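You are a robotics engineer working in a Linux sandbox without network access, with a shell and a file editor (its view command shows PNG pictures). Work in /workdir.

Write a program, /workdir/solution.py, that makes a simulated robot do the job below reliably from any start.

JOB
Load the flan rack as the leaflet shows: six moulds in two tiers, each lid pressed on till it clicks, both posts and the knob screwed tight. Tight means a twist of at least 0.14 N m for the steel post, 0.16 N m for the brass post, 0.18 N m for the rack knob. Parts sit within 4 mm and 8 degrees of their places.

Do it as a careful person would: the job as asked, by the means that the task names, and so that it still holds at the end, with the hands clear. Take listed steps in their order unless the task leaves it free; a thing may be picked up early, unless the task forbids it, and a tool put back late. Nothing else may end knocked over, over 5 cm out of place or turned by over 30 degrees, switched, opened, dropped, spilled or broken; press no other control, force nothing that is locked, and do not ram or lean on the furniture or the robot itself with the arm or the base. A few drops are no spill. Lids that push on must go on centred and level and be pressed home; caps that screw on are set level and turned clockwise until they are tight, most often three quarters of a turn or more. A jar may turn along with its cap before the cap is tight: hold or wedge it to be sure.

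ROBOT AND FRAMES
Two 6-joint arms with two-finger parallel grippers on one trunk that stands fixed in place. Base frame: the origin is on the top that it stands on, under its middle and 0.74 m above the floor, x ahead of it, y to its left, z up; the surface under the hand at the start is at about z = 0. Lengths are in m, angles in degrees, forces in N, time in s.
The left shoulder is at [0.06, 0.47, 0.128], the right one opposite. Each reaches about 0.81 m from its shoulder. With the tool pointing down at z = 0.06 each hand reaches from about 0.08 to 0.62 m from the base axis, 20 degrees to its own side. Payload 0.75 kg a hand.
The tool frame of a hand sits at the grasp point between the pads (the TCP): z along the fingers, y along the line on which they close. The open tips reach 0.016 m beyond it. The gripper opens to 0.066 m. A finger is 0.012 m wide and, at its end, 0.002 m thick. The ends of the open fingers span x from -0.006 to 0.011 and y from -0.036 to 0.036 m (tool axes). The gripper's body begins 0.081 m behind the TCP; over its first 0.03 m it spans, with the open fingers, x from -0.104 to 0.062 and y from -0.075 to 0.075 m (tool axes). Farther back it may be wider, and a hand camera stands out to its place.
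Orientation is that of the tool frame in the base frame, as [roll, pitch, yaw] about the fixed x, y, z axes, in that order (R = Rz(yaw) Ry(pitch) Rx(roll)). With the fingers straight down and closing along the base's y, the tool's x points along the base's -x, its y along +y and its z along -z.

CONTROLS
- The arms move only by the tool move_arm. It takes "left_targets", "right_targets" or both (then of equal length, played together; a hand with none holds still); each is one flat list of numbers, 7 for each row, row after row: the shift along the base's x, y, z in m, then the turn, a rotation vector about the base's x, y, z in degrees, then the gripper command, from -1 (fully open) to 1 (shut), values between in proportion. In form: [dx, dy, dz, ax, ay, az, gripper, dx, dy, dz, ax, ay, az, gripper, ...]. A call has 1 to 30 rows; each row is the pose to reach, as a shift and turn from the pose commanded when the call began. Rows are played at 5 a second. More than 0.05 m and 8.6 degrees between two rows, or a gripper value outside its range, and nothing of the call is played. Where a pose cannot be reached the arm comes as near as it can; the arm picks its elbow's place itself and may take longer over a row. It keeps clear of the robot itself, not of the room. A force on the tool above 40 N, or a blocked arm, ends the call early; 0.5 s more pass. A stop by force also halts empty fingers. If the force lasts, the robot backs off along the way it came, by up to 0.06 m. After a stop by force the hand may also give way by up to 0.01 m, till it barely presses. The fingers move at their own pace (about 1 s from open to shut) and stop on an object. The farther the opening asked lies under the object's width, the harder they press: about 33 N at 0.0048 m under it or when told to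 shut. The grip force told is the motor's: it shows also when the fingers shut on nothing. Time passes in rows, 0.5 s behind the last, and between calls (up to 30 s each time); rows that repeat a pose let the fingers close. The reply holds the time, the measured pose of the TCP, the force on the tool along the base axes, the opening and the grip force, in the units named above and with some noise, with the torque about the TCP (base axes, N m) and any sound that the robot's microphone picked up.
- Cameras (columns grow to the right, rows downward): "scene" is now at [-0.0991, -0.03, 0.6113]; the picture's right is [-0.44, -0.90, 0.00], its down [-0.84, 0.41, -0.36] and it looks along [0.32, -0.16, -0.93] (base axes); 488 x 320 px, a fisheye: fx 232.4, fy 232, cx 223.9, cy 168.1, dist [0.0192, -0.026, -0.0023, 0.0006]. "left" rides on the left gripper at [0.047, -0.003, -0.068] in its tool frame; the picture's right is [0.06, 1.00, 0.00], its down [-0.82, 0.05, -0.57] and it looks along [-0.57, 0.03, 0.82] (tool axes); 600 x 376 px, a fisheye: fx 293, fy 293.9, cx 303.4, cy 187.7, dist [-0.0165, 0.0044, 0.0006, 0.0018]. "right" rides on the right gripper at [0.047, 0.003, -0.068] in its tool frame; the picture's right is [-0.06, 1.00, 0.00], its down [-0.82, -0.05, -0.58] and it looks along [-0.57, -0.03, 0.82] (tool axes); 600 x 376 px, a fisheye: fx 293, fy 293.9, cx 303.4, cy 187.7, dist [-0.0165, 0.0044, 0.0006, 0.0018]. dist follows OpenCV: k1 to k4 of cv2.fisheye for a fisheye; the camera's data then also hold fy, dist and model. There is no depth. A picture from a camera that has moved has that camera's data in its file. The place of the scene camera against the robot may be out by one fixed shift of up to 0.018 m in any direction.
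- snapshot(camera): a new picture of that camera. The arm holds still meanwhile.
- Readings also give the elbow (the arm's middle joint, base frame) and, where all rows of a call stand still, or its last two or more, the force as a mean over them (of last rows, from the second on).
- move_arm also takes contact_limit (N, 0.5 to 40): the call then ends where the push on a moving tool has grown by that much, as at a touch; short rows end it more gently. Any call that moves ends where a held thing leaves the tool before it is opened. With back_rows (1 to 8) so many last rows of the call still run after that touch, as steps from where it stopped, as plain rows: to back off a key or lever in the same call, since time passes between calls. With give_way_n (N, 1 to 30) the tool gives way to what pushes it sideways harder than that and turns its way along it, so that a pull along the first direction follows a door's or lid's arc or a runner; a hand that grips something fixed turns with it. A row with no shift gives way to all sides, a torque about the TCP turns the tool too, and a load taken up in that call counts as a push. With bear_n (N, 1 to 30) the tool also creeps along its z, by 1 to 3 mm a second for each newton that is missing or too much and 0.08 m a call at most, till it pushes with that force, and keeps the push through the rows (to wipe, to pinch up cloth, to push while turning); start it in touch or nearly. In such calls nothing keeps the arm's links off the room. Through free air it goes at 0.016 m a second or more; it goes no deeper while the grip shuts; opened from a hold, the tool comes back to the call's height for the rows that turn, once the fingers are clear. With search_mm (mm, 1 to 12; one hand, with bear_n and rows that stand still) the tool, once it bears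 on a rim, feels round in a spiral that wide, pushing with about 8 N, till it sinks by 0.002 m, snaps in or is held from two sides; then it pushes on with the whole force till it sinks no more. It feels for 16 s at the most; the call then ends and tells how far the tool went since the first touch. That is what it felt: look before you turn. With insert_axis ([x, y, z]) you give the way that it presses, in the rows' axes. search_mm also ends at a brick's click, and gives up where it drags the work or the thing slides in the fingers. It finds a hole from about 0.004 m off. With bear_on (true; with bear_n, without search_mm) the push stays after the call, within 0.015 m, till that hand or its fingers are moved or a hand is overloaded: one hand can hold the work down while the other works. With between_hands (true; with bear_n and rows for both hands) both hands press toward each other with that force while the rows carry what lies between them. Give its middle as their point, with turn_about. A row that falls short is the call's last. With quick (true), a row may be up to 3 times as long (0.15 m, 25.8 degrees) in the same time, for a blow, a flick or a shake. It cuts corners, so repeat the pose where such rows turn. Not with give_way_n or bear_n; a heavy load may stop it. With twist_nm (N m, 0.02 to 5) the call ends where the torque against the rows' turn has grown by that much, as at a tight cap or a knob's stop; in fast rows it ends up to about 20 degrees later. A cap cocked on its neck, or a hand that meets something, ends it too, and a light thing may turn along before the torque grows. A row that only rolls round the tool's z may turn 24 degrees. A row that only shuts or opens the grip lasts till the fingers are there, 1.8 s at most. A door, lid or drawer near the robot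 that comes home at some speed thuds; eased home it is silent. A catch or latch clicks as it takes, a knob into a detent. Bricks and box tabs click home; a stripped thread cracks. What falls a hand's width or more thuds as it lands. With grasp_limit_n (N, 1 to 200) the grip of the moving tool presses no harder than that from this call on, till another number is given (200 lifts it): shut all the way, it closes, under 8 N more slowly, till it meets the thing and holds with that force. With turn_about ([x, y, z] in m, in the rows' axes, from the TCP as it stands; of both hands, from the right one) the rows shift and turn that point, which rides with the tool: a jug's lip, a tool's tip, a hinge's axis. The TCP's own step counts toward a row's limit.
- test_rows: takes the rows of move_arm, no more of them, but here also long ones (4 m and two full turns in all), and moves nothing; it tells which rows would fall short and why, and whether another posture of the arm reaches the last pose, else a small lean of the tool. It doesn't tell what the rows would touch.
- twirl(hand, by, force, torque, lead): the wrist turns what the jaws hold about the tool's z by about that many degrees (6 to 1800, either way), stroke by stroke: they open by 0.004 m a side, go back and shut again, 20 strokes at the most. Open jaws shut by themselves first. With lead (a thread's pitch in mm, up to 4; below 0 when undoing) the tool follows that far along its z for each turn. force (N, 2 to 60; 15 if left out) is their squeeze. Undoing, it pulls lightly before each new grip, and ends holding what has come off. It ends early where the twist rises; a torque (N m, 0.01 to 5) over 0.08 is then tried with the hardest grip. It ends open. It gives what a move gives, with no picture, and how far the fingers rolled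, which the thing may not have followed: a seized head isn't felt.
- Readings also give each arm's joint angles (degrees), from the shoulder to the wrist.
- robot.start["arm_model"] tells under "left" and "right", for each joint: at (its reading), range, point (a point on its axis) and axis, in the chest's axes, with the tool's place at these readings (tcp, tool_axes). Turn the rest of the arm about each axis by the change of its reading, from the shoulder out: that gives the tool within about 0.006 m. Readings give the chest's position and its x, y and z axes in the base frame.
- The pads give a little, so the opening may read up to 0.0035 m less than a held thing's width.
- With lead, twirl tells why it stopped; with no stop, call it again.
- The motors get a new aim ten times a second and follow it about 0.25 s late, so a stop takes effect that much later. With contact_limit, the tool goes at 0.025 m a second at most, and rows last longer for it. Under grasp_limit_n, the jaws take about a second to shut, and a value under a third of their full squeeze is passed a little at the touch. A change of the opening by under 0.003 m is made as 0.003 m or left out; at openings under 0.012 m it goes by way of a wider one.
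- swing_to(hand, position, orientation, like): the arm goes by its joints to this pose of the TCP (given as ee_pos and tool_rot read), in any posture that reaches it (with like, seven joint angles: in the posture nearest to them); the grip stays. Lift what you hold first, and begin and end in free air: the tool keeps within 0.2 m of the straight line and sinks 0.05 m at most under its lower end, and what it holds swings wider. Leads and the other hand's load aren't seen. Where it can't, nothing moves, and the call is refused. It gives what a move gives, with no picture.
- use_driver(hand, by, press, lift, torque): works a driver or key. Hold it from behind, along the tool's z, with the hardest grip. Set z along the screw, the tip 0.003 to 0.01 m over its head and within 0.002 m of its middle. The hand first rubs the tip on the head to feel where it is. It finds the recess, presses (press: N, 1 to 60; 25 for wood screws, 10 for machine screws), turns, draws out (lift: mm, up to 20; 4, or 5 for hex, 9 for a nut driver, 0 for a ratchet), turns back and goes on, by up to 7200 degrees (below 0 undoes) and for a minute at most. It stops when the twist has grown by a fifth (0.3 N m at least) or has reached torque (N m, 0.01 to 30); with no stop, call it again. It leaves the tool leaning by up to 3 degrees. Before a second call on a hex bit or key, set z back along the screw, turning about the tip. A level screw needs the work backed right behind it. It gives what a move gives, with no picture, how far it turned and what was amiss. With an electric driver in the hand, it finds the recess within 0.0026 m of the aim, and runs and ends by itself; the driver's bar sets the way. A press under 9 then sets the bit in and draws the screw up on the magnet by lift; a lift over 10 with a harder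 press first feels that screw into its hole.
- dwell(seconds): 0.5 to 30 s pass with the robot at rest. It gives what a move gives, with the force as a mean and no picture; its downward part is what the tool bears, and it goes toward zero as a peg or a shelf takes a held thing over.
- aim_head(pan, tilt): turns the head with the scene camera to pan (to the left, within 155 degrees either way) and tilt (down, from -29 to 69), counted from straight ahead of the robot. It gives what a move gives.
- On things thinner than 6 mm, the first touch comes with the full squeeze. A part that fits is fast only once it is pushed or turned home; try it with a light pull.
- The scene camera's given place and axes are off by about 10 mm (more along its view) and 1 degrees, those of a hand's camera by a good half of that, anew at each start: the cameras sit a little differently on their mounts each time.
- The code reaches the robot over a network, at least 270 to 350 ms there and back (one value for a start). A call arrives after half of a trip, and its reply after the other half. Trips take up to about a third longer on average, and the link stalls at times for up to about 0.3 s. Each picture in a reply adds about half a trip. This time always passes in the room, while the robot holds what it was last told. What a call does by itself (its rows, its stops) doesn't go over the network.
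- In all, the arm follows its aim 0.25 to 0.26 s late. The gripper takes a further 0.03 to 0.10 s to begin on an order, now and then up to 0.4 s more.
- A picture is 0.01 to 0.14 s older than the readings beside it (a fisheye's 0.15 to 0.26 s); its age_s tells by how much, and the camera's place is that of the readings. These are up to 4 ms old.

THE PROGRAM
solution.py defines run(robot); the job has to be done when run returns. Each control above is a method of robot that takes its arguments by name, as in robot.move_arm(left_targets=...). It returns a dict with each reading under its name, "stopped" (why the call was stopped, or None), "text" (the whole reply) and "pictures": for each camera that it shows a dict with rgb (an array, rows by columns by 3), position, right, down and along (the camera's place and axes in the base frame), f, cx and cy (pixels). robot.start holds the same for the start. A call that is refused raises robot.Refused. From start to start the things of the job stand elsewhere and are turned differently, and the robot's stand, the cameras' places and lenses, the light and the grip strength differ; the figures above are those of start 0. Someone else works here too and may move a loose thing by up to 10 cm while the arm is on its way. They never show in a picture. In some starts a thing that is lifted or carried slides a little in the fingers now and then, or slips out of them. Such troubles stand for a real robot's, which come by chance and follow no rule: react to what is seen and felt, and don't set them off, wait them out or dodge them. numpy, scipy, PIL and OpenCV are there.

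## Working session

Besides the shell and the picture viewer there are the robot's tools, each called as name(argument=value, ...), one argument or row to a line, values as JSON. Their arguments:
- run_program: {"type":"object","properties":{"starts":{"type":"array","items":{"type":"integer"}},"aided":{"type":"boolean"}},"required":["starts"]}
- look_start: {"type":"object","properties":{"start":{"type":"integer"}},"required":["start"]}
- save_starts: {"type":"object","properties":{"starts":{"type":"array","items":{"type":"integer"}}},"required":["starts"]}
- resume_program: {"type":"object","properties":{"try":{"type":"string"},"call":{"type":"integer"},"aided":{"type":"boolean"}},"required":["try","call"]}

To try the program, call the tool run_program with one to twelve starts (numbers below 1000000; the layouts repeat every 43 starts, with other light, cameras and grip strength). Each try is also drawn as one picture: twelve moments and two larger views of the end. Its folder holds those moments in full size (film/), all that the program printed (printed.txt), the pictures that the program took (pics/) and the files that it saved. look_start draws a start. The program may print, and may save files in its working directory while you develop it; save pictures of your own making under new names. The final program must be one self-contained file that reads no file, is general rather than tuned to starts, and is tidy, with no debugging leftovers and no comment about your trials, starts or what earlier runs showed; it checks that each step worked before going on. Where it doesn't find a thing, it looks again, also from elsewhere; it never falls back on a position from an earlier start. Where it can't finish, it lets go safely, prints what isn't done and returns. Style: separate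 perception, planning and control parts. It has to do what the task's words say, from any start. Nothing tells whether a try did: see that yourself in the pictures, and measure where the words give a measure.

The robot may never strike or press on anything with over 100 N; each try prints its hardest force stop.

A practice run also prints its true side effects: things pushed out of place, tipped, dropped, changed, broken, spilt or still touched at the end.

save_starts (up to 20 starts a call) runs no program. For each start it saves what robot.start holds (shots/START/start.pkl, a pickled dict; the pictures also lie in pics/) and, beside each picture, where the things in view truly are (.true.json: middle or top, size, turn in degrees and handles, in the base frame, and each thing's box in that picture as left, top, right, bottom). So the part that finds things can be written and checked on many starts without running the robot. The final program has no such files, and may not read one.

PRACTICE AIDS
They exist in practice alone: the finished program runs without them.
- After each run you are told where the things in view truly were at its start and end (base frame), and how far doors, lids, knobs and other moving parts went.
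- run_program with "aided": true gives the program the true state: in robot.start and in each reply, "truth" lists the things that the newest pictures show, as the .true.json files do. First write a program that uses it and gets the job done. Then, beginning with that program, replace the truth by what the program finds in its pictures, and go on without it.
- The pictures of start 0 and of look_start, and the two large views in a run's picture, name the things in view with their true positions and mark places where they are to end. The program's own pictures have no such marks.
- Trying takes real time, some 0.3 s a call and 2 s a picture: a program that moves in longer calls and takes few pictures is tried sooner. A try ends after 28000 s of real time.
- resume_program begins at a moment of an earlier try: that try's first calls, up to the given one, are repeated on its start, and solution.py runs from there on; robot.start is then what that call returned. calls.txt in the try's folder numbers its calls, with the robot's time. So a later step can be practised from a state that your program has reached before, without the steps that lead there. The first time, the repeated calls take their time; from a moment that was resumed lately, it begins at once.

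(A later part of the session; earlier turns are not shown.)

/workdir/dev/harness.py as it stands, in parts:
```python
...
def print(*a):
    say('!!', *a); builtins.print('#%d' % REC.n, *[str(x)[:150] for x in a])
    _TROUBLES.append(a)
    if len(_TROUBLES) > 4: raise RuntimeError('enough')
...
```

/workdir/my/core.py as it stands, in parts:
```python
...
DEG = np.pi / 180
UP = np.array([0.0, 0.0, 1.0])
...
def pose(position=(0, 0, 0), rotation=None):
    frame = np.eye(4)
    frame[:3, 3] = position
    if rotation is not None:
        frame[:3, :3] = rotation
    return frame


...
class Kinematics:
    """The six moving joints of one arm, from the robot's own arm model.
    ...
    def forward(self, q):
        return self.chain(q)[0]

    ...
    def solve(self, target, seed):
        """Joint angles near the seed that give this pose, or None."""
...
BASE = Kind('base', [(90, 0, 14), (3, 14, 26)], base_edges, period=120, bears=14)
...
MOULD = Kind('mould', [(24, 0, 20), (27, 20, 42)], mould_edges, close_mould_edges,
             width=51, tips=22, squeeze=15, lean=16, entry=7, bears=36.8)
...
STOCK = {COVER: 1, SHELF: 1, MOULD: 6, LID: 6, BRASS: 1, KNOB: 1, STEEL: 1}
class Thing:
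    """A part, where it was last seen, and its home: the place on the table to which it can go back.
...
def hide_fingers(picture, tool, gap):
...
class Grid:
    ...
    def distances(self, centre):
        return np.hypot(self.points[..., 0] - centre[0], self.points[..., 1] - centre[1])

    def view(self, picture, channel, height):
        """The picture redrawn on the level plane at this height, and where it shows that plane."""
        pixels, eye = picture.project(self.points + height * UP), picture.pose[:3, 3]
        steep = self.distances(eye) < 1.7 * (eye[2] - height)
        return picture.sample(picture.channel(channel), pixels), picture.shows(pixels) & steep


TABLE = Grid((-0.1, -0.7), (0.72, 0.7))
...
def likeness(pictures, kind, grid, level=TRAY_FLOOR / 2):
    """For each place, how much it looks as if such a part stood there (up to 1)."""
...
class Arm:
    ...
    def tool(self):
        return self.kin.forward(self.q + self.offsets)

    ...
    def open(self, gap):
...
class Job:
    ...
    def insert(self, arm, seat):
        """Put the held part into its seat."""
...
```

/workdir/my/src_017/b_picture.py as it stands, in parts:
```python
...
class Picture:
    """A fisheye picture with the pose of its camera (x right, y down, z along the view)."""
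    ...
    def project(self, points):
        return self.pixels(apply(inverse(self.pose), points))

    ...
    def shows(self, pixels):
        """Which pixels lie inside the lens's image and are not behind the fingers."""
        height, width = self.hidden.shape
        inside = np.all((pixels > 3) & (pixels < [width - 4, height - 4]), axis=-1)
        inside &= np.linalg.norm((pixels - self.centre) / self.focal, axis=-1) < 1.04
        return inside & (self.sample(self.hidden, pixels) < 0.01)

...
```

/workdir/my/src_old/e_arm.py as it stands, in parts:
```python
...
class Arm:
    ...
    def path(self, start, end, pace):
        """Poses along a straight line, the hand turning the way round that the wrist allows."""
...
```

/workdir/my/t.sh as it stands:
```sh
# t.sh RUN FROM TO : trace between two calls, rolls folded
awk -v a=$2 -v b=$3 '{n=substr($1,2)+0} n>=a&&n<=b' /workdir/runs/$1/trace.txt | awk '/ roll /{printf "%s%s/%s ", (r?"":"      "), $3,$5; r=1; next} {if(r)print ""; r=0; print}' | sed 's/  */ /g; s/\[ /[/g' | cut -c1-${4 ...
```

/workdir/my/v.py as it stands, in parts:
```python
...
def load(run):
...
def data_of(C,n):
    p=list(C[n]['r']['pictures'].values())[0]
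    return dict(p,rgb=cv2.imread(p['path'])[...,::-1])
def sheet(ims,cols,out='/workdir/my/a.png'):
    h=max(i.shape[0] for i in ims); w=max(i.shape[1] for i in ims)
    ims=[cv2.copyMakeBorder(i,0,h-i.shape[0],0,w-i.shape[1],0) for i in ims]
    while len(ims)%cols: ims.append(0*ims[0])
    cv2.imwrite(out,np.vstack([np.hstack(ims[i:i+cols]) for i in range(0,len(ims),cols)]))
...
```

```bash
cd /workdir && grep " stock " runs/017_start8/trace.txt | head -3 | sed 's/  */ /g' | cut -c1-520; for s in 8 3 1 2 4 6; do echo "== $s"; sh my/t.sh 017_start$s 0 2000 400 | grep -B1 -E "wound 0\.[1-9]|wound 0\.0[1-9]" | grep -v '^--' | sed -E 's/.* (([0-9-]+\/[0-9.-]+ ){1,13})$/\1/' | awk '/wound/{print prev " -> " $0} {n=split($0,a," "); s=""; for(i=(n>11?n-10:1);i<=n;i++) s=s" "a[i]; prev=s}'; done; cat my/stock2.py | head -40
```

```text
#53 stock cover [ 404. -430. 6.]; shelf [ 418. 278. 6.]; mould [ 472. 92. 6.]; mould [ 386. 94. 6.]; mould [ 258. 266. 6.]; mould [ 294. 80. 6.]; mould [ 166. 162. 0.]; lid [ 468. -248. 6.]; lid [ 384. -246. 6.]; lid [ 296. -244. 6.]; lid [ 230. -396. 6.]; lid [ 230. -486. 6.]; lid [ 124. -274. 0.]; brass post [ 308. -314. 6.]; knob [ 412. -306. 6.]; steel post [ 318. 164. 6.] base [286.7 -87. -0.3] -30.08 offsets [ 1.5 0.5 -0.7 -1.3 -2.3 0.6] [ 0.4 0.1 0.2 -3.1 0.9 -5. ]
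#684 stock cover [ 404. -428. 6.]; lid [ 468. -246. 6.]; lid [ 298. -244. 6.]; lid [ 228. -486. 6.]; knob [ 412. -306. 6.] base [287.8 -86.8 -0.2] -34.94 offsets [ 1.5 0.5 -0.7 -1.3 -2.3 0.6] [ 0.4 0.1 0.2 -3.1 0.9 -5. ]
#714 stock cover [ 404. -430. 6.]; lid [ 468. -248. 6.]; lid [ 230. -486. 6.]; lid [ 298. -246. 6.]; knob [ 412. -306. 6.] base [287.5 -87.1 -0.6] -34.90 offsets [ 1.5 0.5 -0.7 -1.3 -2.3 0.6] [ 0.4 0.1 0.2 -3.1 0.9 -5. ]
== 8
 1/0.28 -> #390 wound 0.23 idle 0.07
 4/0.32 -> #572 wound 0.22 idle 0.08
== 3
 1/0.33 -> #398 wound 0.23 idle 0.11
 4/0.32 -> #604 wound 0.15 idle 0.11
 1/0.34 -> #620 wound 0.22 idle 0.11
 4/0.40 -> #1016 wound 0.23 idle 0.11
== 1
 4/0.34 -> #454 wound 0.24 idle 0.12
 1/0.34 -> #639 wound 0.23 idle 0.13
 4/0.42 -> #1073 wound 0.25 idle 0.13
== 2
 1/0.29 -> #384 wound 0.22 idle 0.09
 4/0.34 -> #562 wound 0.19 idle 0.09
 4/0.25 -> #582 wound 0.15 idle 0.09
 4/0.21 -> #601 wound 0.15 idle 0.09
 1/0.30 -> #621 wound 0.22 idle 0.09
 4/0.36 -> #1052 wound 0.23 idle 0.09
== 4
 4/0.36 -> #389 wound 0.22 idle 0.12
 1/0.35 -> #577 wound 0.22 idle 0.12
== 6
 4/0.33 -> #433 wound 0.22 idle 0.12
 1/0.34 -> #781 wound 0.24 idle 0.12
 1/0.35 -> #1269 wound 0.22 idle 0.12
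import sys,time,pickle; sys.path.insert(0,'/workdir/my')
from core import *
np.set_printoptions(precision=1,suppress=True,linewidth=200)
D=pickle.load(open('/workdir/my/survey.pkl','rb')); old=pickle.load(open('/workdir/my/stock.pkl','rb'))
for s in D:
    P=[]
    for i,(d,tool,mount,gap) in enumerate(D[s]['pics']):
        if i%12<7:
            p=Picture(d); p.camera=i//12; p.pose=tool@mount; hide_fingers(p,tool,gap); P.append(p)
    t0=time.time(); pl=find_plates(P); t1=time.time(); base=Thing(BASE,D[s]['base'])
    b=best_sighting(P,base.position,partial(sight_plate,kind=BASE,near=base.position))
    G,found=take_stock(P,[base])
    print(s,'%.1fs %.1fs'%(t1-t0,time.time()-t1),len(found),'base off %.0f'%(flat_distance(pl[0],base.position)/MM),'%.2f yaw %.1f'%(b.support,wrap(yaw_of(b.pose)-yaw_of(base.pose),BASE.period)/DEG),[round(wrap(yaw_of(t.pose)-yaw_of(o[1]),t.kind.period)/DEG,1) for t,o in zip(found,old[s][2]) if t.kind.period])
```

```bash
cd /workdir && cat > my/surv.py <<'EOF'
"""Rebuild the pictures of a survey that ended at call n."""
import sys; sys.path.insert(0,'/workdir/my')
from v import load,data_of,sheet
from core import *
import gzip,pickle
np.set_printoptions(precision=1,suppress=True,linewidth=200,sign=' ')
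KINDS={k.name:k for k in list(STOCK)+[BASE]}
class U(pickle.Unpickler):
    def persistent_load(s,i): return None if i[0]=='robot' else KINDS[i[1]]
    def find_class(s,m,n):
        import core
        return getattr(core,n) if hasattr(core,n) and not m.startswith('numpy') else super().find_class(m,n)
def state(run,n): return U(gzip.open('/workdir/runs/%s/state_%d.pkl'%(run,n))).load()
class Run:
    def __init__(s,run,n):
        s.L,s.C=load(run); st=s.L[0]['r']; s.S=state(run,n)
        s.K={k:Kinematics(st['arm_model'][k],np.array(st['chest position'])) for k in('left','right')}
        s.A={a['side']:a for a in s.S['arms']}
        s.things=[Thing(t['kind'],t['pose']) for t in s.S['things']]; s.loose,s.parts=s.things[:s.S['nloose']],s.things[s.S['nloose']:]
    def picture(s,n):
        side=s.C[n]['kw']['camera']; m=max(k for k in s.C if k<n and s.C[k].get('r') and side+'_ee_pos' in s.C[k]['r'] and s.C[k]['name']!='snapshot' and (side+'_targets' in s.C[k]['kw'] or s.C[k]['kw'].get('hand')==side))
        r=s.C[m]['r']; kin=s.K[side]; seed=np.array(r[side+'_joint angles'])[Kinematics.JOINTS]*DEG
        q=kin.solve(pose(r[side+'_ee_pos'],Rotation.from_euler('xyz',r[side+'_tool_rot'],degrees=True).as_matrix()),seed)
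        p=Picture(data_of(s.C,n),side,q,r[side+'_finger_gap']); p.tool=kin.forward(q+s.A[side]['offsets']); p.pose=p.tool@s.A[side]['mount']; hide_fingers(p,p.tool,p.gap); p.shot=n
        return p
    def shots(s,a,b): return [n for n in range(a,b+1) if n in s.C and s.C[n]['name']=='snapshot']
    def survey(s,n,count=14): return [s.picture(k) for k in s.shots(1,n)[-count:]]
    def truth(s,n):
        T={}
        for k in range(1,n+1):
            ts=(s.C.get(k,{}).get('r') or {}).get('truth',[])
            for name in {t['name'] for t in ts}: T[name]=[t for t in ts if t['name']==name]
        return T
EOF
cat src/b_picture.py | sed -n 1,156p; python - <<'EOF'
import sys; sys.path.insert(0,'/workdir/my')
from surv import *
R=Run('017_start8',53); P=[R.picture(n) for n in R.shots(1,53)[:14]]
at=np.array([0.072,0.225,0])
for i,p in enumerate(P[:7]):
    s=likeness([p],MOULD,TABLE); print(i,p.project(at+.04*UP),p.shows(p.project(at+.04*UP)[None]),s[TABLE.distances(at)<.02].max())
print(likeness(P,MOULD,TABLE)[TABLE.distances(at)<.02].max())
cov=np.sum([TABLE.view(p,'yellow',.041)[1] for p in P],0)
im=cv2.applyColorMap((np.minimum(cov,4)*63).astype(np.uint8),cv2.COLORMAP_VIRIDIS)[::-1,::-1]
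sheet([np.ascontiguousarray(data_of(R.C,P[0].shot)['rgb'][::-1,::-1,::-1]),np.ascontiguousarray(im)],2)
EOF
```

```text
# ======================================================================================
# Perception: pictures and edge fitting
# ======================================================================================
Edges = namedtuple('Edges', 'points along outward channel sign strength')
Fit = namedtuple('Fit', 'pose support matches spread')


class Picture:
    """A fisheye picture with the pose of its camera (x right, y down, z along the view)."""

    def __init__(self, data, camera=None, joints=None, gap=None):
        self.camera, self.joints, self.gap = camera, joints, gap
        self.rgb = data['rgb'].astype(np.float32)
        self.focal = np.array([data['f'], data.get('fy', data['f'])])
        self.centre = np.array([data['cx'], data['cy']])
        self.dist = np.array(data['dist'], float)
        axes = np.array([data['right'], data['down'], data['along']], float).T
        self.pose = pose(data['position'], Rotation.from_matrix(axes).as_matrix())
        self.channels = {}
        self.hidden = np.zeros(self.rgb.shape[:2], np.float32)

    def pixels(self, points):
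        """Pixels of points given in the camera's frame."""
        radius = np.maximum(np.hypot(points[..., 0], points[..., 1]), 1e-9)
        angle = np.arctan2(radius, points[..., 2])
        bent = angle * (1 + angle ** 2 * np.polyval(self.dist[::-1], np.minimum(angle, 1.4) ** 2))
        return points[..., :2] * (bent / radius)[..., None] * self.focal + self.centre

    def project(self, points):
        return self.pixels(apply(inverse(self.pose), points))

    def channel(self, name):
        if name not in self.channels:
            red, green, blue = self.rgb.transpose(2, 0, 1)
            total = red + green + blue + 30
            self.channels[name] = {
                'colour': lambda: self.rgb,
                'light': lambda: total / 300,
                'shade': lambda: np.log(total),
                'red': lambda: 3 * (red - green) / total,
                'yellow': lambda: (6 * green - red - 5 * blue) / total,
                'warm': lambda: 3 * (red - blue) / total,
            }[name]()
        return self.channels[name]

    def softened(self, name):
        if (name, 'soft') not in self.channels:
            self.channels[name, 'soft'] = cv2.GaussianBlur(self.channel(name), (0, 0), 1.1)
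        return self.channels[name, 'soft']

    def sample(self, image, pixels):
        grid = pixels.reshape(-1, pixels.shape[-2], 2).astype(np.float32)
        values = cv2.remap(image, grid[..., 0], grid[..., 1], cv2.INTER_LINEAR,
                           borderMode=cv2.BORDER_REPLICATE)
        return values.reshape(pixels.shape[:-1] + image.shape[2:])

    def shows(self, pixels):
        """Which pixels lie inside the lens's image and are not behind the fingers."""
        height, width = self.hidden.shape
        inside = np.all((pixels > 3) & (pixels < [width - 4, height - 4]), axis=-1)
        inside &= np.linalg.norm((pixels - self.centre) / self.focal, axis=-1) < 1.04
        return inside & (self.sample(self.hidden, pixels) < 0.01)

    def find_edges(self, frame, edges, reach):
        """Search across each model edge; gives the pixels found, their normals and masks."""
        local = inverse(self.pose) @ frame
        at = self.pixels(apply(local, edges.points))
        along = self.pixels(apply(local, edges.points + 1e-4 * edges.along)) - at
        along /= np.linalg.norm(along, axis=1)[:, None] + 1e-12
        normal = along[:, ::-1] * [1, -1]
        outward = self.pixels(apply(local, edges.points + 1e-4 * edges.outward)) - at
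        normal *= np.where((outward * normal).sum(1) < 0, -1, 1)[:, None]
        offsets = np.arange(-reach - 2, reach + 2.01, 0.5)
        grid = at[:, None] + offsets[None, :, None] * normal[:, None]
        image = self.channel(edges.channel)
        profile = sum(self.sample(image, grid + side * along[:, None])
                      for side in (-1.5, -0.5, 0.5, 1.5)) / 4
        slope = 2 * gaussian_filter1d(profile, 1.6, axis=1, order=1, mode='nearest')
        if edges.channel == 'colour':
            slope = np.linalg.norm(slope, axis=2) / (profile.mean((1, 2))[:, None] + 10)
        slope = slope * edges.sign if edges.sign else np.abs(slope)
        merit = slope * np.exp(-0.5 * (offsets / (1.2 * reach)) ** 2)
        best = merit[:, 4:-4].argmax(1) + 4
        before, peak, after = (slope[np.arange(len(at)), best + k] for k in (-1, 0, 1))
        fine = np.clip(0.5 * (before - after) / (before - 2 * peak + after - 1e-12), -0.5, 0.5)
        found = at + (offsets[best] + 0.5 * fine)[:, None] * normal
        visible = self.shows(at)
        good = (peak >= np.maximum(before, after)) & (peak > edges.strength)
        return found, normal, visible & good & self.shows(found), visible


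def circle_edges(radius, height, channel, sign, strength, count=72, centre=(0, 0)):
    outward = heading(np.arange(count) * 2 * np.pi / count)
    points = radius * outward + [centre[0], centre[1], height]
    return Edges(points, np.cross(UP, outward), outward, channel, sign, strength)


def line_edges(start, end, outward, channel, sign, strength, count=12, margin=0.1):
    start, end = np.array(start, float), np.array(end, float)
    points = start + np.linspace(margin, 1 - margin, count)[:, None] * (end - start)
    along = np.tile((end - start) / np.linalg.norm(end - start), (count, 1))
    return Edges(points, along, np.tile(outward, (count, 1)), channel, sign, strength)


def only(edges, keep):
    return edges._replace(points=edges.points[keep], along=edges.along[keep],
                          outward=edges.outward[keep])


def facing(edges, eye):
    """How squarely each edge's outward side faces the eye, seen from above (tangent of the angle)."""
    sight = eye - edges.points
    return (sight * edges.outward).sum(1) / np.maximum(np.abs(sight[:, 2]), 1e-6)


def fit_edges(picture, model, guess, sigma, reaches, covered=None):
    """Fit a pose so that the model's edges lie on those in the picture.

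    model(eye) lists the edges seen from a point in the model's frame; sigma is how far the
    pose may lie from the guess; covered(points) tells which points other parts hide.
    """
    step, to_camera = np.zeros(6), inverse(picture.pose)
    for reach in reaches:
        frame = nudged(guess, step)
        matches, visible = [], 0
        for edges in model(apply(inverse(frame), picture.pose[:3, 3])):
            if covered is not None and len(edges.points):
                edges = only(edges, ~covered(apply(frame, edges.points)))
            if len(edges.points):
                found, normal, good, shown = picture.find_edges(frame, edges, reach)
                matches.append(np.hstack([edges.points, found, normal])[good])
                visible += shown.sum()
        if sum(map(len, matches)) < 8:
            return Fit(guess, 0.0, 0, sigma)
        points, found, normal = np.split(np.vstack(matches), [3, 5], axis=1)

        def misses(change):
            seen = picture.pixels(apply(to_camera @ nudged(guess, change), points))
            return ((seen - found) * normal).sum(1)

        for scale in np.maximum(reach * np.array([0.6, 0.35, 0.2, 0.12, 0.12]), 0.35):
            miss = misses(step)
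            slopes = np.array([misses(step + 1e-6 * unit) - miss for unit in np.eye(6)]).T / 1e-6
            weight = 1 / (1 + (miss / scale) ** 2) / max(scale, 0.6) ** 2
            information = slopes.T @ (slopes * weight[:, None])
            step = step - np.linalg.solve(information + np.diag(sigma ** -2.0),
                                          slopes.T @ (weight * miss) + step / sigma ** 2)
    close = (np.abs(misses(step)) < 0.9).sum()
    spread = np.sqrt(np.diag(np.linalg.inv(information + np.diag(sigma ** -2.0))))
    return Fit(nudged(guess, step), close / max(visible, 1), close, spread)


def sigmas(flat, height, tilt, turn=1e-6):
    return np.array([flat, flat, height, tilt, tilt, turn], float)
0 [ 224.4   48. ] [ True] -0.085586235
1 [200.4 -91.9] [False] 0.0
2 [ 207.7 -194.3] [False] 0.0
3 [ 226.5 -293.5] [False] 0.0
4 [ 449.4 -259.7] [False] 0.0
5 [ 436.7 -122.3] [False] 0.0
6 [397.1  -6.5] [False] 0.37539
-0.038599025
```

View /workdir/my/a.png

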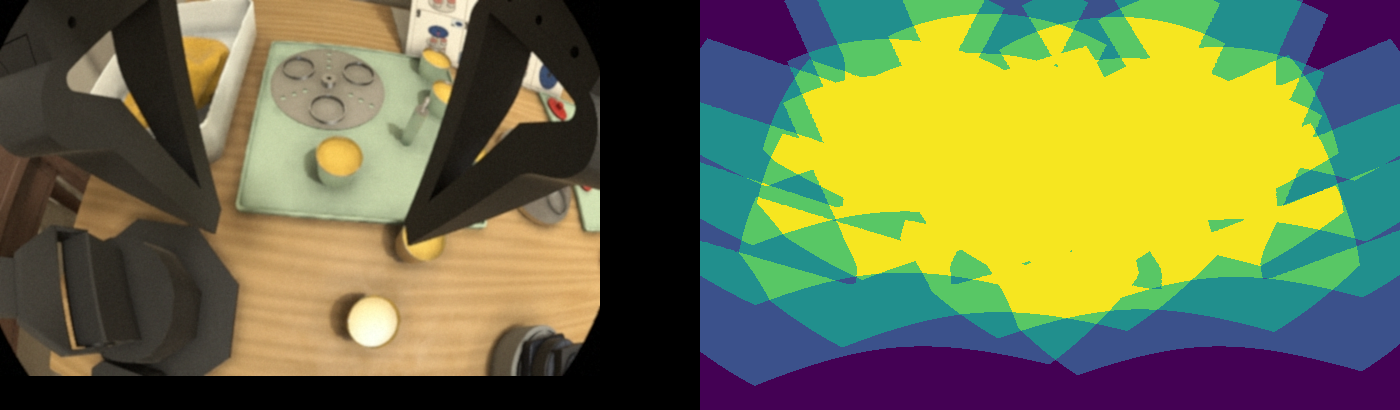

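```bash
cd /workdir && wc -l src/*.py dev/*.py && cat src/a_geometry.py src/b_picture.py
```

```text
   168 src/a_geometry.py
   156 src/b_picture.py
   295 src/c_parts.py
   340 src/d_search.py
   192 src/e_plan.py
   265 src/f_arm.py
   537 src/g_job.py
    30 dev/e1.py
    42 dev/e2.py
   158 dev/e3.py
   224 dev/e4.py
    54 dev/e5.py
    27 dev/e_fine.py
   168 dev/harness.py
    30 dev/kin.py
    44 dev/press_test.py
    43 dev/press_test2.py
   137 dev/tmp_parts.py
    58 dev/vis.py
    39 dev/x0.py
  3007 total
"""Load the flan rack: two tiers of three lidded moulds, two posts, shelf, cover and knob.

The file has five parts: geometry, perception, planning, control and the job itself.
Poses are 4 x 4 matrices in the robot's base frame; lengths are in m, angles in rad.
"""
from collections import namedtuple
from functools import partial
from itertools import product

import cv2
import numpy as np
from scipy.ndimage import gaussian_filter1d, maximum_filter1d
from scipy.optimize import least_squares
from scipy.spatial.transform import Rotation

# ======================================================================================
# Geometry
# ======================================================================================
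MM = 0.001
DEG = np.pi / 180
UP = np.array([0.0, 0.0, 1.0])


class Trouble(Exception):
    """A step did not work."""


def rot(vector):
    return cv2.Rodrigues(np.array(vector, float))[0]


def rotvec(matrix):
    return Rotation.from_matrix(matrix).as_rotvec()


def pose(position=(0, 0, 0), rotation=None):
    frame = np.eye(4)
    frame[:3, 3] = position
    if rotation is not None:
        frame[:3, :3] = rotation
    return frame


def inverse(frame):
    return pose(-frame[:3, :3].T @ frame[:3, 3], frame[:3, :3].T)


def apply(frame, points):
    return np.asarray(points) @ frame[:3, :3].T + frame[:3, 3]


def nudged(frame, step):
    """The frame shifted by step[:3] and turned about its own origin by step[3:]."""
    return pose(frame[:3, 3] + step[:3], rot(step[3:]) @ frame[:3, :3])


def step_between(start, end):
    return np.r_[end[:3, 3] - start[:3, 3], rotvec(end[:3, :3] @ start[:3, :3].T)]


def raised(frame, height):
    return pose(frame[:3, 3] + height * UP, frame[:3, :3])


def upright(position, yaw=0.0):
    return pose(position, rot(yaw * UP))


def yaw_of(frame):
    return np.arctan2(frame[1, 0] - frame[0, 1], frame[0, 0] + frame[1, 1])


def tilt_of(frame):
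    return np.arccos(np.clip(frame[2, 2], -1, 1))


def wrap(angle, period=2 * np.pi):
    return (angle + period / 2) % period - period / 2


def heading(angle):
    return np.stack([np.cos(angle), np.sin(angle), 0 * angle], -1)


def flat_distance(a, b):
    return np.hypot(a[0] - b[0], a[1] - b[1])


def span(half, step):
    count = int(round(half / step))
    return np.arange(-count, count + 1) * step


def turned(frame, yaw):
    """The frame turned about its own z."""
    return frame @ upright((0, 0, 0), yaw)


def tool_rotation(yaw, lean=0.0):
    """Fingers down, the camera looking toward yaw, the tips leaning that way by lean."""
    return rot(yaw * UP) @ rot([0, -lean, 0]) @ np.diag([-1.0, 1.0, -1.0])


def tool_yaw(tool):
    return yaw_of(tool[:3, :3] @ tool_rotation(0))


class Kinematics:
    """The six moving joints of one arm, from the robot's own arm model.

    swing and spin tell which way the first joint turns about the vertical, and the last about the tool's z.
    """

    JOINTS = [0, 1, 3, 4, 5, 6]
    STRAIGHTEST = 14 * DEG

    def __init__(self, model, chest):
        def pick(key):
            return np.array(model[key], float)[self.JOINTS]
        self.home = pick('at') * DEG
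        self.points = pick('point') + chest
        self.axes = pick('axis') / np.linalg.norm(pick('axis'), axis=1)[:, None]
        self.low, self.high = pick('range').T * DEG
        axes = Rotation.from_matrix(np.array(model['tool_axes']).T).as_matrix()
        self.tool = pose(np.array(model['tcp']) + chest, axes)
        self.axes[5] = axes[:, 2] * np.sign(self.axes[5] @ axes[:, 2])
        self.points[5] = self.tool[:3, 3]
        self.shoulder = self.points[1]
        self.swing, self.spin = np.sign(self.axes[0, 2]), np.sign(self.axes[5] @ axes[:, 2])
        self.wrist = np.r_[apply(inverse(self.tool), self.points[4]), 1]
        self.longest = self.stretch(self.forward(np.r_[self.home[:2], self.STRAIGHTEST, self.home[3:]]))

    def chain(self, q):
        """The tool's pose and its Jacobian."""
        turn, shift, points, axes = np.eye(3), np.zeros(3), [], []
        for axis, point, angle in zip(self.axes, self.points, q - self.home):
            points.append(turn @ point + shift)
            axes.append(turn @ axis)
            turn = turn @ rot(axis * angle)
            shift = points[-1] - turn @ point
        tool = pose(shift, turn) @ self.tool
        return tool, np.vstack([np.cross(axes, tool[:3, 3] - points).T, np.array(axes).T])

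    def forward(self, q):
        return self.chain(q)[0]

    def stretch(self, tools):
        """How far from the shoulder the wrist is at these tool poses."""
        return np.linalg.norm((tools @ self.wrist)[..., :3] - self.shoulder, axis=-1)

    def azimuth(self, point):
        return np.arctan2(point[1] - self.shoulder[1], point[0] - self.shoulder[0])

    def roll(self, tool):
        """How far the camera looks away from the direction in which the arm reaches."""
        return wrap(tool_yaw(tool) - self.azimuth(tool @ self.wrist))

    def solve(self, target, seed):
        """Joint angles near the seed that give this pose, or None."""
        q = np.array(seed, float)
        for _ in range(25):
            tool, jacobian = self.chain(q)
            error = step_between(tool, target)
            if np.abs(error).max() < 1e-6:
                return q
            change = np.linalg.solve(jacobian.T @ jacobian + 1e-7 * np.eye(6), jacobian.T @ error)
            q += change * min(1.0, 0.5 / np.abs(change).max())
        return None


# ======================================================================================
# Perception: pictures and edge fitting
# ======================================================================================
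Edges = namedtuple('Edges', 'points along outward channel sign strength')
Fit = namedtuple('Fit', 'pose support matches spread')


class Picture:
    """A fisheye picture with the pose of its camera (x right, y down, z along the view)."""

    def __init__(self, data, camera=None, joints=None, gap=None):
        self.camera, self.joints, self.gap = camera, joints, gap
        self.rgb = data['rgb'].astype(np.float32)
        self.focal = np.array([data['f'], data.get('fy', data['f'])])
        self.centre = np.array([data['cx'], data['cy']])
        self.dist = np.array(data['dist'], float)
        axes = np.array([data['right'], data['down'], data['along']], float).T
        self.pose = pose(data['position'], Rotation.from_matrix(axes).as_matrix())
        self.channels = {}
        self.hidden = np.zeros(self.rgb.shape[:2], np.float32)

    def pixels(self, points):
        """Pixels of points given in the camera's frame."""
        radius = np.maximum(np.hypot(points[..., 0], points[..., 1]), 1e-9)
        angle = np.arctan2(radius, points[..., 2])
        bent = angle * (1 + angle ** 2 * np.polyval(self.dist[::-1], np.minimum(angle, 1.4) ** 2))
        return points[..., :2] * (bent / radius)[..., None] * self.focal + self.centre

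    def project(self, points):
        return self.pixels(apply(inverse(self.pose), points))

    def channel(self, name):
        if name not in self.channels:
            red, green, blue = self.rgb.transpose(2, 0, 1)
            total = red + green + blue + 30
            self.channels[name] = {
                'colour': lambda: self.rgb,
                'light': lambda: total / 300,
                'shade': lambda: np.log(total),
                'red': lambda: 3 * (red - green) / total,
                'yellow': lambda: (6 * green - red - 5 * blue) / total,
                'warm': lambda: 3 * (red - blue) / total,
            }[name]()
        return self.channels[name]

    def softened(self, name):
        if (name, 'soft') not in self.channels:
            self.channels[name, 'soft'] = cv2.GaussianBlur(self.channel(name), (0, 0), 1.1)
        return self.channels[name, 'soft']

    def sample(self, image, pixels):
        grid = pixels.reshape(-1, pixels.shape[-2], 2).astype(np.float32)
        values = cv2.remap(image, grid[..., 0], grid[..., 1], cv2.INTER_LINEAR,
                           borderMode=cv2.BORDER_REPLICATE)
        return values.reshape(pixels.shape[:-1] + image.shape[2:])

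    def shows(self, pixels):
        """Which pixels lie inside the lens's image and are not behind the fingers."""
        height, width = self.hidden.shape
        inside = np.all((pixels > 3) & (pixels < [width - 4, height - 4]), axis=-1)
        inside &= np.linalg.norm((pixels - self.centre) / self.focal, axis=-1) < 1.04
        return inside & (self.sample(self.hidden, pixels) < 0.01)

    def find_edges(self, frame, edges, reach):
        """Search across each model edge; gives the pixels found, their normals and masks."""
        local = inverse(self.pose) @ frame
        at = self.pixels(apply(local, edges.points))
        along = self.pixels(apply(local, edges.points + 1e-4 * edges.along)) - at
        along /= np.linalg.norm(along, axis=1)[:, None] + 1e-12
        normal = along[:, ::-1] * [1, -1]
        outward = self.pixels(apply(local, edges.points + 1e-4 * edges.outward)) - at
        normal *= np.where((outward * normal).sum(1) < 0, -1, 1)[:, None]
        offsets = np.arange(-reach - 2, reach + 2.01, 0.5)
        grid = at[:, None] + offsets[None, :, None] * normal[:, None]
        image = self.channel(edges.channel)
        profile = sum(self.sample(image, grid + side * along[:, None])
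                      for side in (-1.5, -0.5, 0.5, 1.5)) / 4
        slope = 2 * gaussian_filter1d(profile, 1.6, axis=1, order=1, mode='nearest')
        if edges.channel == 'colour':
            slope = np.linalg.norm(slope, axis=2) / (profile.mean((1, 2))[:, None] + 10)
        slope = slope * edges.sign if edges.sign else np.abs(slope)
        merit = slope * np.exp(-0.5 * (offsets / (1.2 * reach)) ** 2)
        best = merit[:, 4:-4].argmax(1) + 4
        before, peak, after = (slope[np.arange(len(at)), best + k] for k in (-1, 0, 1))
        fine = np.clip(0.5 * (before - after) / (before - 2 * peak + after - 1e-12), -0.5, 0.5)
        found = at + (offsets[best] + 0.5 * fine)[:, None] * normal
        visible = self.shows(at)
        good = (peak >= np.maximum(before, after)) & (peak > edges.strength)
        return found, normal, visible & good & self.shows(found), visible


def circle_edges(radius, height, channel, sign, strength, count=72, centre=(0, 0)):
    outward = heading(np.arange(count) * 2 * np.pi / count)
    points = radius * outward + [centre[0], centre[1], height]
    return Edges(points, np.cross(UP, outward), outward, channel, sign, strength)


def line_edges(start, end, outward, channel, sign, strength, count=12, margin=0.1):
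    start, end = np.array(start, float), np.array(end, float)
    points = start + np.linspace(margin, 1 - margin, count)[:, None] * (end - start)
    along = np.tile((end - start) / np.linalg.norm(end - start), (count, 1))
    return Edges(points, along, np.tile(outward, (count, 1)), channel, sign, strength)


def only(edges, keep):
    return edges._replace(points=edges.points[keep], along=edges.along[keep],
                          outward=edges.outward[keep])


def facing(edges, eye):
    """How squarely each edge's outward side faces the eye, seen from above (tangent of the angle)."""
    sight = eye - edges.points
    return (sight * edges.outward).sum(1) / np.maximum(np.abs(sight[:, 2]), 1e-6)


def fit_edges(picture, model, guess, sigma, reaches, covered=None):
    """Fit a pose so that the model's edges lie on those in the picture.

    model(eye) lists the edges seen from a point in the model's frame; sigma is how far the
    pose may lie from the guess; covered(points) tells which points other parts hide.
    """
    step, to_camera = np.zeros(6), inverse(picture.pose)
    for reach in reaches:
        frame = nudged(guess, step)
        matches, visible = [], 0
        for edges in model(apply(inverse(frame), picture.pose[:3, 3])):
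            if covered is not None and len(edges.points):
                edges = only(edges, ~covered(apply(frame, edges.points)))
            if len(edges.points):
                found, normal, good, shown = picture.find_edges(frame, edges, reach)
                matches.append(np.hstack([edges.points, found, normal])[good])
                visible += shown.sum()
        if sum(map(len, matches)) < 8:
            return Fit(guess, 0.0, 0, sigma)
        points, found, normal = np.split(np.vstack(matches), [3, 5], axis=1)

        def misses(change):
            seen = picture.pixels(apply(to_camera @ nudged(guess, change), points))
            return ((seen - found) * normal).sum(1)

        for scale in np.maximum(reach * np.array([0.6, 0.35, 0.2, 0.12, 0.12]), 0.35):
            miss = misses(step)
            slopes = np.array([misses(step + 1e-6 * unit) - miss for unit in np.eye(6)]).T / 1e-6
            weight = 1 / (1 + (miss / scale) ** 2) / max(scale, 0.6) ** 2
            information = slopes.T @ (slopes * weight[:, None])
            step = step - np.linalg.solve(information + np.diag(sigma ** -2.0),
                                          slopes.T @ (weight * miss) + step / sigma ** 2)
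    close = (np.abs(misses(step)) < 0.9).sum()
    spread = np.sqrt(np.diag(np.linalg.inv(information + np.diag(sigma ** -2.0))))
    return Fit(nudged(guess, step), close / max(visible, 1), close, spread)


def sigmas(flat, height, tilt, turn=1e-6):
    return np.array([flat, flat, height, tilt, tilt, turn], float)
```

```bash
cd /workdir && cat src/c_parts.py
```

```text
# ======================================================================================
# Perception: the parts (each in its own frame, with the origin in the middle of its foot)
# ======================================================================================
PLATE_RADIUS = 90 * MM
RING_CIRCLE, HOLE_CIRCLE = 56 * MM, 70 * MM
BASE_TOP = 14 * MM
SHEET = 2 * MM
HUB_TOP = 14 * MM
STEEL_BODY, BRASS_BODY, STUD = 68 * MM, 57 * MM, 24 * MM
MOULD_TOP = 42 * MM
TRAY_FLOOR = 6 * MM
FULL_GAP = 66 * MM
TRUNK_RADIUS = 50 * MM


def arc(radius, height, eye, low=-np.inf, high=np.inf, channel='colour', sign=1, strength=0.03,
        count=48, centre=(0, 0)):
    """That part of a circle whose outside faces the eye by between low and high."""
    edges = circle_edges(radius, height, channel, sign, strength, count, centre)
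    faces = facing(edges, eye)
    return only(edges, (faces > low) & (faces < high))


def flanks(radius, low, high, eye, count=12):
    """The two outlines of an upright cylinder."""
    spread = np.arccos(min(radius / np.hypot(eye[0], eye[1]), 1.0))
    sides = heading(np.arctan2(eye[1], eye[0]) + np.array([spread, -spread]))
    return [line_edges(radius * side + low * UP, radius * side + high * UP, side, 'colour', 1, 0.025,
                       count) for side in sides]


def ring_centres(top):
    return RING_CIRCLE * heading(np.arange(3) * 120 * DEG) + top * UP


def ring_edges(top, eye):
    walls = ((23.1, 0, -np.inf, -0.1, -1), (24.5, 6.8, -np.inf, -0.1, 1),
             (26, 0, 0.3, np.inf, 1), (26, 6.8, 0.3, np.inf, -1))
    return [arc(radius * MM, top + height * MM, eye, low, high, 'shade', sign, 0.03, 40, centre)
            for centre in ring_centres(top) for radius, height, low, high, sign in walls]


def hub_edges(eye):
    return [arc(11 * MM, HUB_TOP, eye, strength=0.02, count=36),
            arc(3.5 * MM, HUB_TOP, eye, count=24)]


def base_edges(eye):
    return [arc(PLATE_RADIUS, BASE_TOP, eye, channel='warm', strength=0.02, count=120)
            ] + ring_edges(BASE_TOP, eye)


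def ringed_edges(eye):
    return [arc(PLATE_RADIUS, SHEET, eye, count=120)] + ring_edges(SHEET, eye)


def shelf_edges(eye):
    holes = [arc(3.8 * MM, SHEET, eye, count=10, centre=radius * MM * way)
             for radius in (40, 57.8, 75.9) for way in heading(np.array([60, 180, 300]) * DEG)]
    return ringed_edges(eye) + hub_edges(eye) + holes


def hubbed_edges(eye):
    return [arc(PLATE_RADIUS, SHEET, eye, count=120)] + hub_edges(eye)


def cover_edges(eye):
    holes = [arc(4.2 * MM, SHEET, eye, low=0, channel='warm', sign=-1, strength=0.04, count=12, centre=centre)
             for centre in HOLE_CIRCLE * heading(np.arange(12) * 30 * DEG)]
    return [arc(PLATE_RADIUS, SHEET, eye, channel='warm', strength=0.04, count=120)] + hub_edges(eye) + holes


def mould_edges(eye):
    return [arc(26.5 * MM, MOULD_TOP, eye, channel='yellow', sign=-1, strength=0.04, count=72)]


def close_mould_edges(eye):
    return [arc(26.4 * MM, MOULD_TOP, eye, low=-0.3, channel='yellow', sign=-1, strength=0.04, count=72),
            arc(26.8 * MM, MOULD_TOP, eye, high=0.1, strength=0.02, count=72),
            arc(24.7 * MM, 35.8 * MM, eye, high=-0.2, channel='shade', strength=0.015, count=72),
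            arc(22 * MM, 0, eye, low=0.3)]


def lid_edges(eye):
    return [arc(29.8 * MM, 6 * MM, eye, high=0, channel='red', sign=-1, count=72),
            arc(29.8 * MM, 0, eye, low=0.02, channel='red', sign=-1, count=72),
            arc(8.6 * MM, 20.7 * MM, eye, channel='shade', sign=0, strength=0.02, count=30)]


def close_lid_edges(eye):
    return [arc(29.8 * MM, 6 * MM, eye, channel='red', sign=-1, count=72),
            arc(8.2 * MM, 21 * MM, eye, channel='shade', strength=0.012, count=30)]


def post_edges(radius, body, eye):
    shoulder = arc(radius, body, eye, count=40)
    stud = [(np.eye(4), 3 * MM, body, body + STUD)]
    return ([only(shoulder, ~behind(eye, shoulder.points, stud)), arc(radius, 0, eye, low=0.15, count=30),
             arc(3 * MM, body + STUD - MM, eye, high=-0.1, count=20)]
            + flanks(radius, 0, body, eye, 20) + flanks(3 * MM, body, body + STUD, eye, 10))


def knob_edges(eye):
    return [arc(16.4 * MM, 25 * MM, eye, high=-0.05, channel='shade', count=60),
            arc(16.65 * MM, 15.4 * MM, eye, low=0.08, strength=0.02, count=60)]


class Kind:
    """A sort of part. Sizes are given in mm and degrees.

    solids are its cylinders (radius, from, to) and period the turn after which it looks the same.
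    edges(eye) lists what shows of it, and held_edges(eye) what it is found by in the fingers.
    It is gripped where it is width wide, with the finger tips at the height tips, with squeeze N
    and the hand leaning by lean at most. It first meets its seat at the height entry over it, and
    sinks to the height rest; the next part sits on it at the height bears. twist is the torque
    in N m at which it is tight, if it is screwed on; drag is how far it is turned along when
    the part on it is tightened.
    """

    def __init__(self, name, solids, edges, held_edges=None, period=0, width=0, tips=0, squeeze=0, lean=0,
                 entry=0, rest=0, bears=0, twist=0, drag=0):
        self.name, self.squeeze, self.twist = name, squeeze, twist
        self.edges, self.held_edges = edges, held_edges or edges
        self.solids = [tuple(size * MM for size in solid) for solid in solids]
        self.width, self.tips, self.entry, self.rest, self.bears = np.array([width, tips, entry, rest, bears]) * MM
        self.period, self.lean, self.drag = period * DEG, lean * DEG, drag * DEG
        self.radius, self.height = max(solid[0] for solid in self.solids), self.solids[-1][2]
        self.opening = min(self.width + 18 * MM, FULL_GAP)
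        self.clear = self.height - self.tips + 8 * MM


RINGED = Kind('ringed plate', [(90, 0, 2)], ringed_edges, period=120)
BASE = Kind('base', [(90, 0, 14), (3, 14, 26)], base_edges, period=120, bears=14)
SHELF = Kind('shelf', [(90, 0, 2), (11, 2, 14)], shelf_edges, hubbed_edges, period=120,
             width=22, tips=4, squeeze=30, lean=32, entry=24, bears=14, drag=1.5)
COVER = Kind('cover', [(90, 0, 2), (11, 2, 14)], cover_edges, hubbed_edges, period=30,
             width=22, tips=4, squeeze=30, lean=32, entry=24, bears=14, drag=10)
MOULD = Kind('mould', [(24, 0, 20), (27, 20, 42)], mould_edges, close_mould_edges,
             width=51, tips=22, squeeze=15, lean=16, entry=7, bears=36.8)
LID = Kind('lid', [(30, 0, 7), (8.7, 7, 21)], lid_edges, close_lid_edges,
           width=16, tips=9.5, squeeze=25, lean=16, entry=5, rest=2)
STEEL = Kind('steel post', [(9.5, 0, 68), (3, 68, 92)], partial(post_edges, 9.17 * MM, STEEL_BODY),
             width=19, tips=48, squeeze=40, lean=12, entry=12, rest=4.5, bears=68, twist=0.14)
BRASS = Kind('brass post', [(9.5, 0, 57), (3, 57, 81)], partial(post_edges, 9.28 * MM, BRASS_BODY),
             width=19, tips=36, squeeze=40, lean=12, entry=10, rest=4, bears=57, twist=0.16)
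KNOB = Kind('knob', [(11, 0, 15), (16.7, 15, 27)], knob_edges,
            width=33, tips=13, squeeze=20, lean=16, entry=10, rest=6.3, twist=0.18)
STOCK = {COVER: 1, SHELF: 1, MOULD: 6, LID: 6, BRASS: 1, KNOB: 1, STEEL: 1}


class Thing:
    """A part, where it was last seen, and its home: the place on the table to which it can go back.

    It is staged once one hand has put it ready for the other.
    """

    def __init__(self, of_kind, at):
        self.kind, self.pose, self.home, self.staged = of_kind, at, at, False

    @property
    def position(self):
        return self.pose[:3, 3]

    def solids(self):
        return [(self.pose,) + solid for solid in self.kind.solids]


class Rack:
    """The base and the parts that have been put on it, in their order."""

    def __init__(self, base):
        self.base, self.parts, self.level = base, [base], base.position[2]

    def level_pose(self):
        return upright([*self.base.position[:2], self.level], yaw_of(self.base.pose))

    def move_to(self, base_pose):
        for part in self.parts[1:]:
            part.pose = base_pose @ inverse(self.base.pose) @ part.pose
        self.base.pose = base_pose

    def bears(self, thing):
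        return flat_distance(thing.position, self.base.position) < PLATE_RADIUS

    def tier(self):
        """The uppermost plate and what stands on it, in the base's frame."""
        tier = self.parts[max(k for k, part in enumerate(self.parts) if part.kind.period):]
        return [Thing(part.kind, inverse(self.base.pose) @ part.pose) for part in tier]

    def open_mould(self):
        """The first mould without a lid, while the lids of a tier are put on."""
        return self.parts[-3]

    def seat(self, kind):
        """Where the next part belongs, in the base's frame. Of the free rings the farthest comes first."""
        tier = self.tier()
        if kind is MOULD:
            rings = [tier[0].pose @ pose(centre) for centre in ring_centres(tier[0].kind.solids[0][2])]
            free = [ring for ring in rings if all(flat_distance(ring[:3, 3], part.position) > 20 * MM for part in tier)]
            return max(free, key=lambda ring: (self.base.pose @ ring)[0, 3])
        under = tier[-3] if kind is LID else tier[0] if kind.twist else next(p for p in tier if p.kind.twist)
        return upright(under.position + under.kind.bears * UP, kind.drag)

    def edges(self, eye):
        """The edges that show of the uppermost tier, in the base's frame."""
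        tier, groups = self.tier(), {}
        for part in tier:
            others = solids_of(other for other in tier[1:] if other is not part)
            for edges in part.kind.edges(apply(inverse(part.pose), eye)):
                points, turn = apply(part.pose, edges.points), part.pose[:3, :3].T
                rows = np.hstack([points, edges.along @ turn, edges.outward @ turn])
                groups.setdefault(edges[3:], []).append(rows[~behind(eye, points, others)])
        return [Edges(*np.split(np.vstack(rows), 3, axis=1), *look) for look, rows in groups.items()]


def solids_of(things):
    return [solid for thing in things for solid in thing.solids()]


def behind(eye, points, solids, margin=1.2 * MM):
    """Which points have one of the cylinders between them and the eye."""
    hidden = np.zeros(len(points), bool)
    for frame, radius, low, high in solids:
        start = apply(inverse(frame), eye)
        sight = apply(inverse(frame), points) - start
        crossings = (np.array([[low], [high]]) - start[2]) / np.where(sight[:, 2] == 0, 1e-9, sight[:, 2])
        enter, leave = np.clip(np.sort(crossings, axis=0), 0, 0.998)
        nearest = np.clip(-sight[:, :2] @ start[:2] / ((sight[:, :2] ** 2).sum(1) + 1e-12), enter, leave)
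        miss = np.linalg.norm(start[:2] + nearest[:, None] * sight[:, :2], axis=1)
        hidden |= (leave > enter) & (miss < radius + margin)
    return hidden


# ======================================================================================
# Perception: the robot's own fingers
# ======================================================================================
TIP = np.array([2.5, 0, 16]) * MM


def finger_corners(gap, side, heights):
    """The four corners of a finger's cross-section, at these heights over its tip (tool frame)."""
    front, back = -1.42 * MM - 0.36 * heights, 8.53 * MM + 0.192 * heights
    inner, outer = gap / 2 + 0.1 * heights, gap / 2 + 1.68 * MM + 0.46 * heights
    return np.array([np.c_[x, side * y, TIP[2] - heights]
                     for x, y in ((front, inner), (back, inner), (back, outer), (front, outer))])


def finger_edges(gap):
    edges = []
    for side in (1, -1):
        front, back, outer, _ = finger_corners(gap, side, np.array([0, 25, 40]) * MM)
        edges += [line_edges(back[0], front[0], [0, -side, 0], 'light', 1, 0.04, 10, 0.2),
                  line_edges(front[0], front[2], [0, -side, 0], 'light', 1, 0.04, 20, 0.06),
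                  line_edges(outer[0], outer[1], [1, side, 0], 'light', 1, 0.04, 16, 0.06)]
    return edges


def hide_fingers(picture, tool, gap):
    mask = np.zeros(picture.hidden.shape, np.uint8)
    for side in (1, -1):
        outline = picture.project(apply(tool, finger_corners(gap, side, np.arange(0, 73, 8) * MM)))
        for k in range(outline.shape[1] - 1):
            hull = cv2.convexHull(outline[:, k:k + 2].reshape(-1, 2).round().astype(np.int32))
            cv2.fillConvexPoly(mask, hull, 1)
    picture.hidden = cv2.dilate(mask, np.ones((9, 9), np.uint8)).astype(np.float32)


def locate_fingers(picture, tool):
    picture.hidden[:] = 0
    edges = finger_edges(picture.gap)
    points, outward = (np.vstack([e[field] for e in edges]) for field in (0, 2))
    steps = np.arange(-15, 15.1, 1.5) * MM
    shifts = np.stack(np.meshgrid(steps, steps, steps), -1).reshape(-1, 1, 3)
    outside, inside = (picture.sample(picture.channel('shade'),
                                      picture.project(apply(tool, points + shifts + side * outward)))
                       for side in (1.2 * MM, -1.2 * MM))
    best = shifts[np.clip(outside - inside, -1, 1).sum(1).argmax(), 0]
    return fit_edges(picture, lambda eye: edges, tool @ pose(best),
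                     sigmas(10 * MM, 10 * MM, 0.7 * DEG, 0.7 * DEG), (6, 4, 2, 2))


def finger_mount(pictures, kin, offsets):
    """The camera's pose in the frame of the fingers, from a picture that shows them well."""
    best, mount = 0.5, None
    for picture in pictures:
        fit = locate_fingers(picture, kin.forward(picture.joints + offsets))
        if fit.support > best:
            best, mount = fit.support, inverse(fit.pose) @ picture.pose
        if best > 0.93:
            break
    if mount is None:
        raise Trouble('the fingers do not show')
    return mount
```

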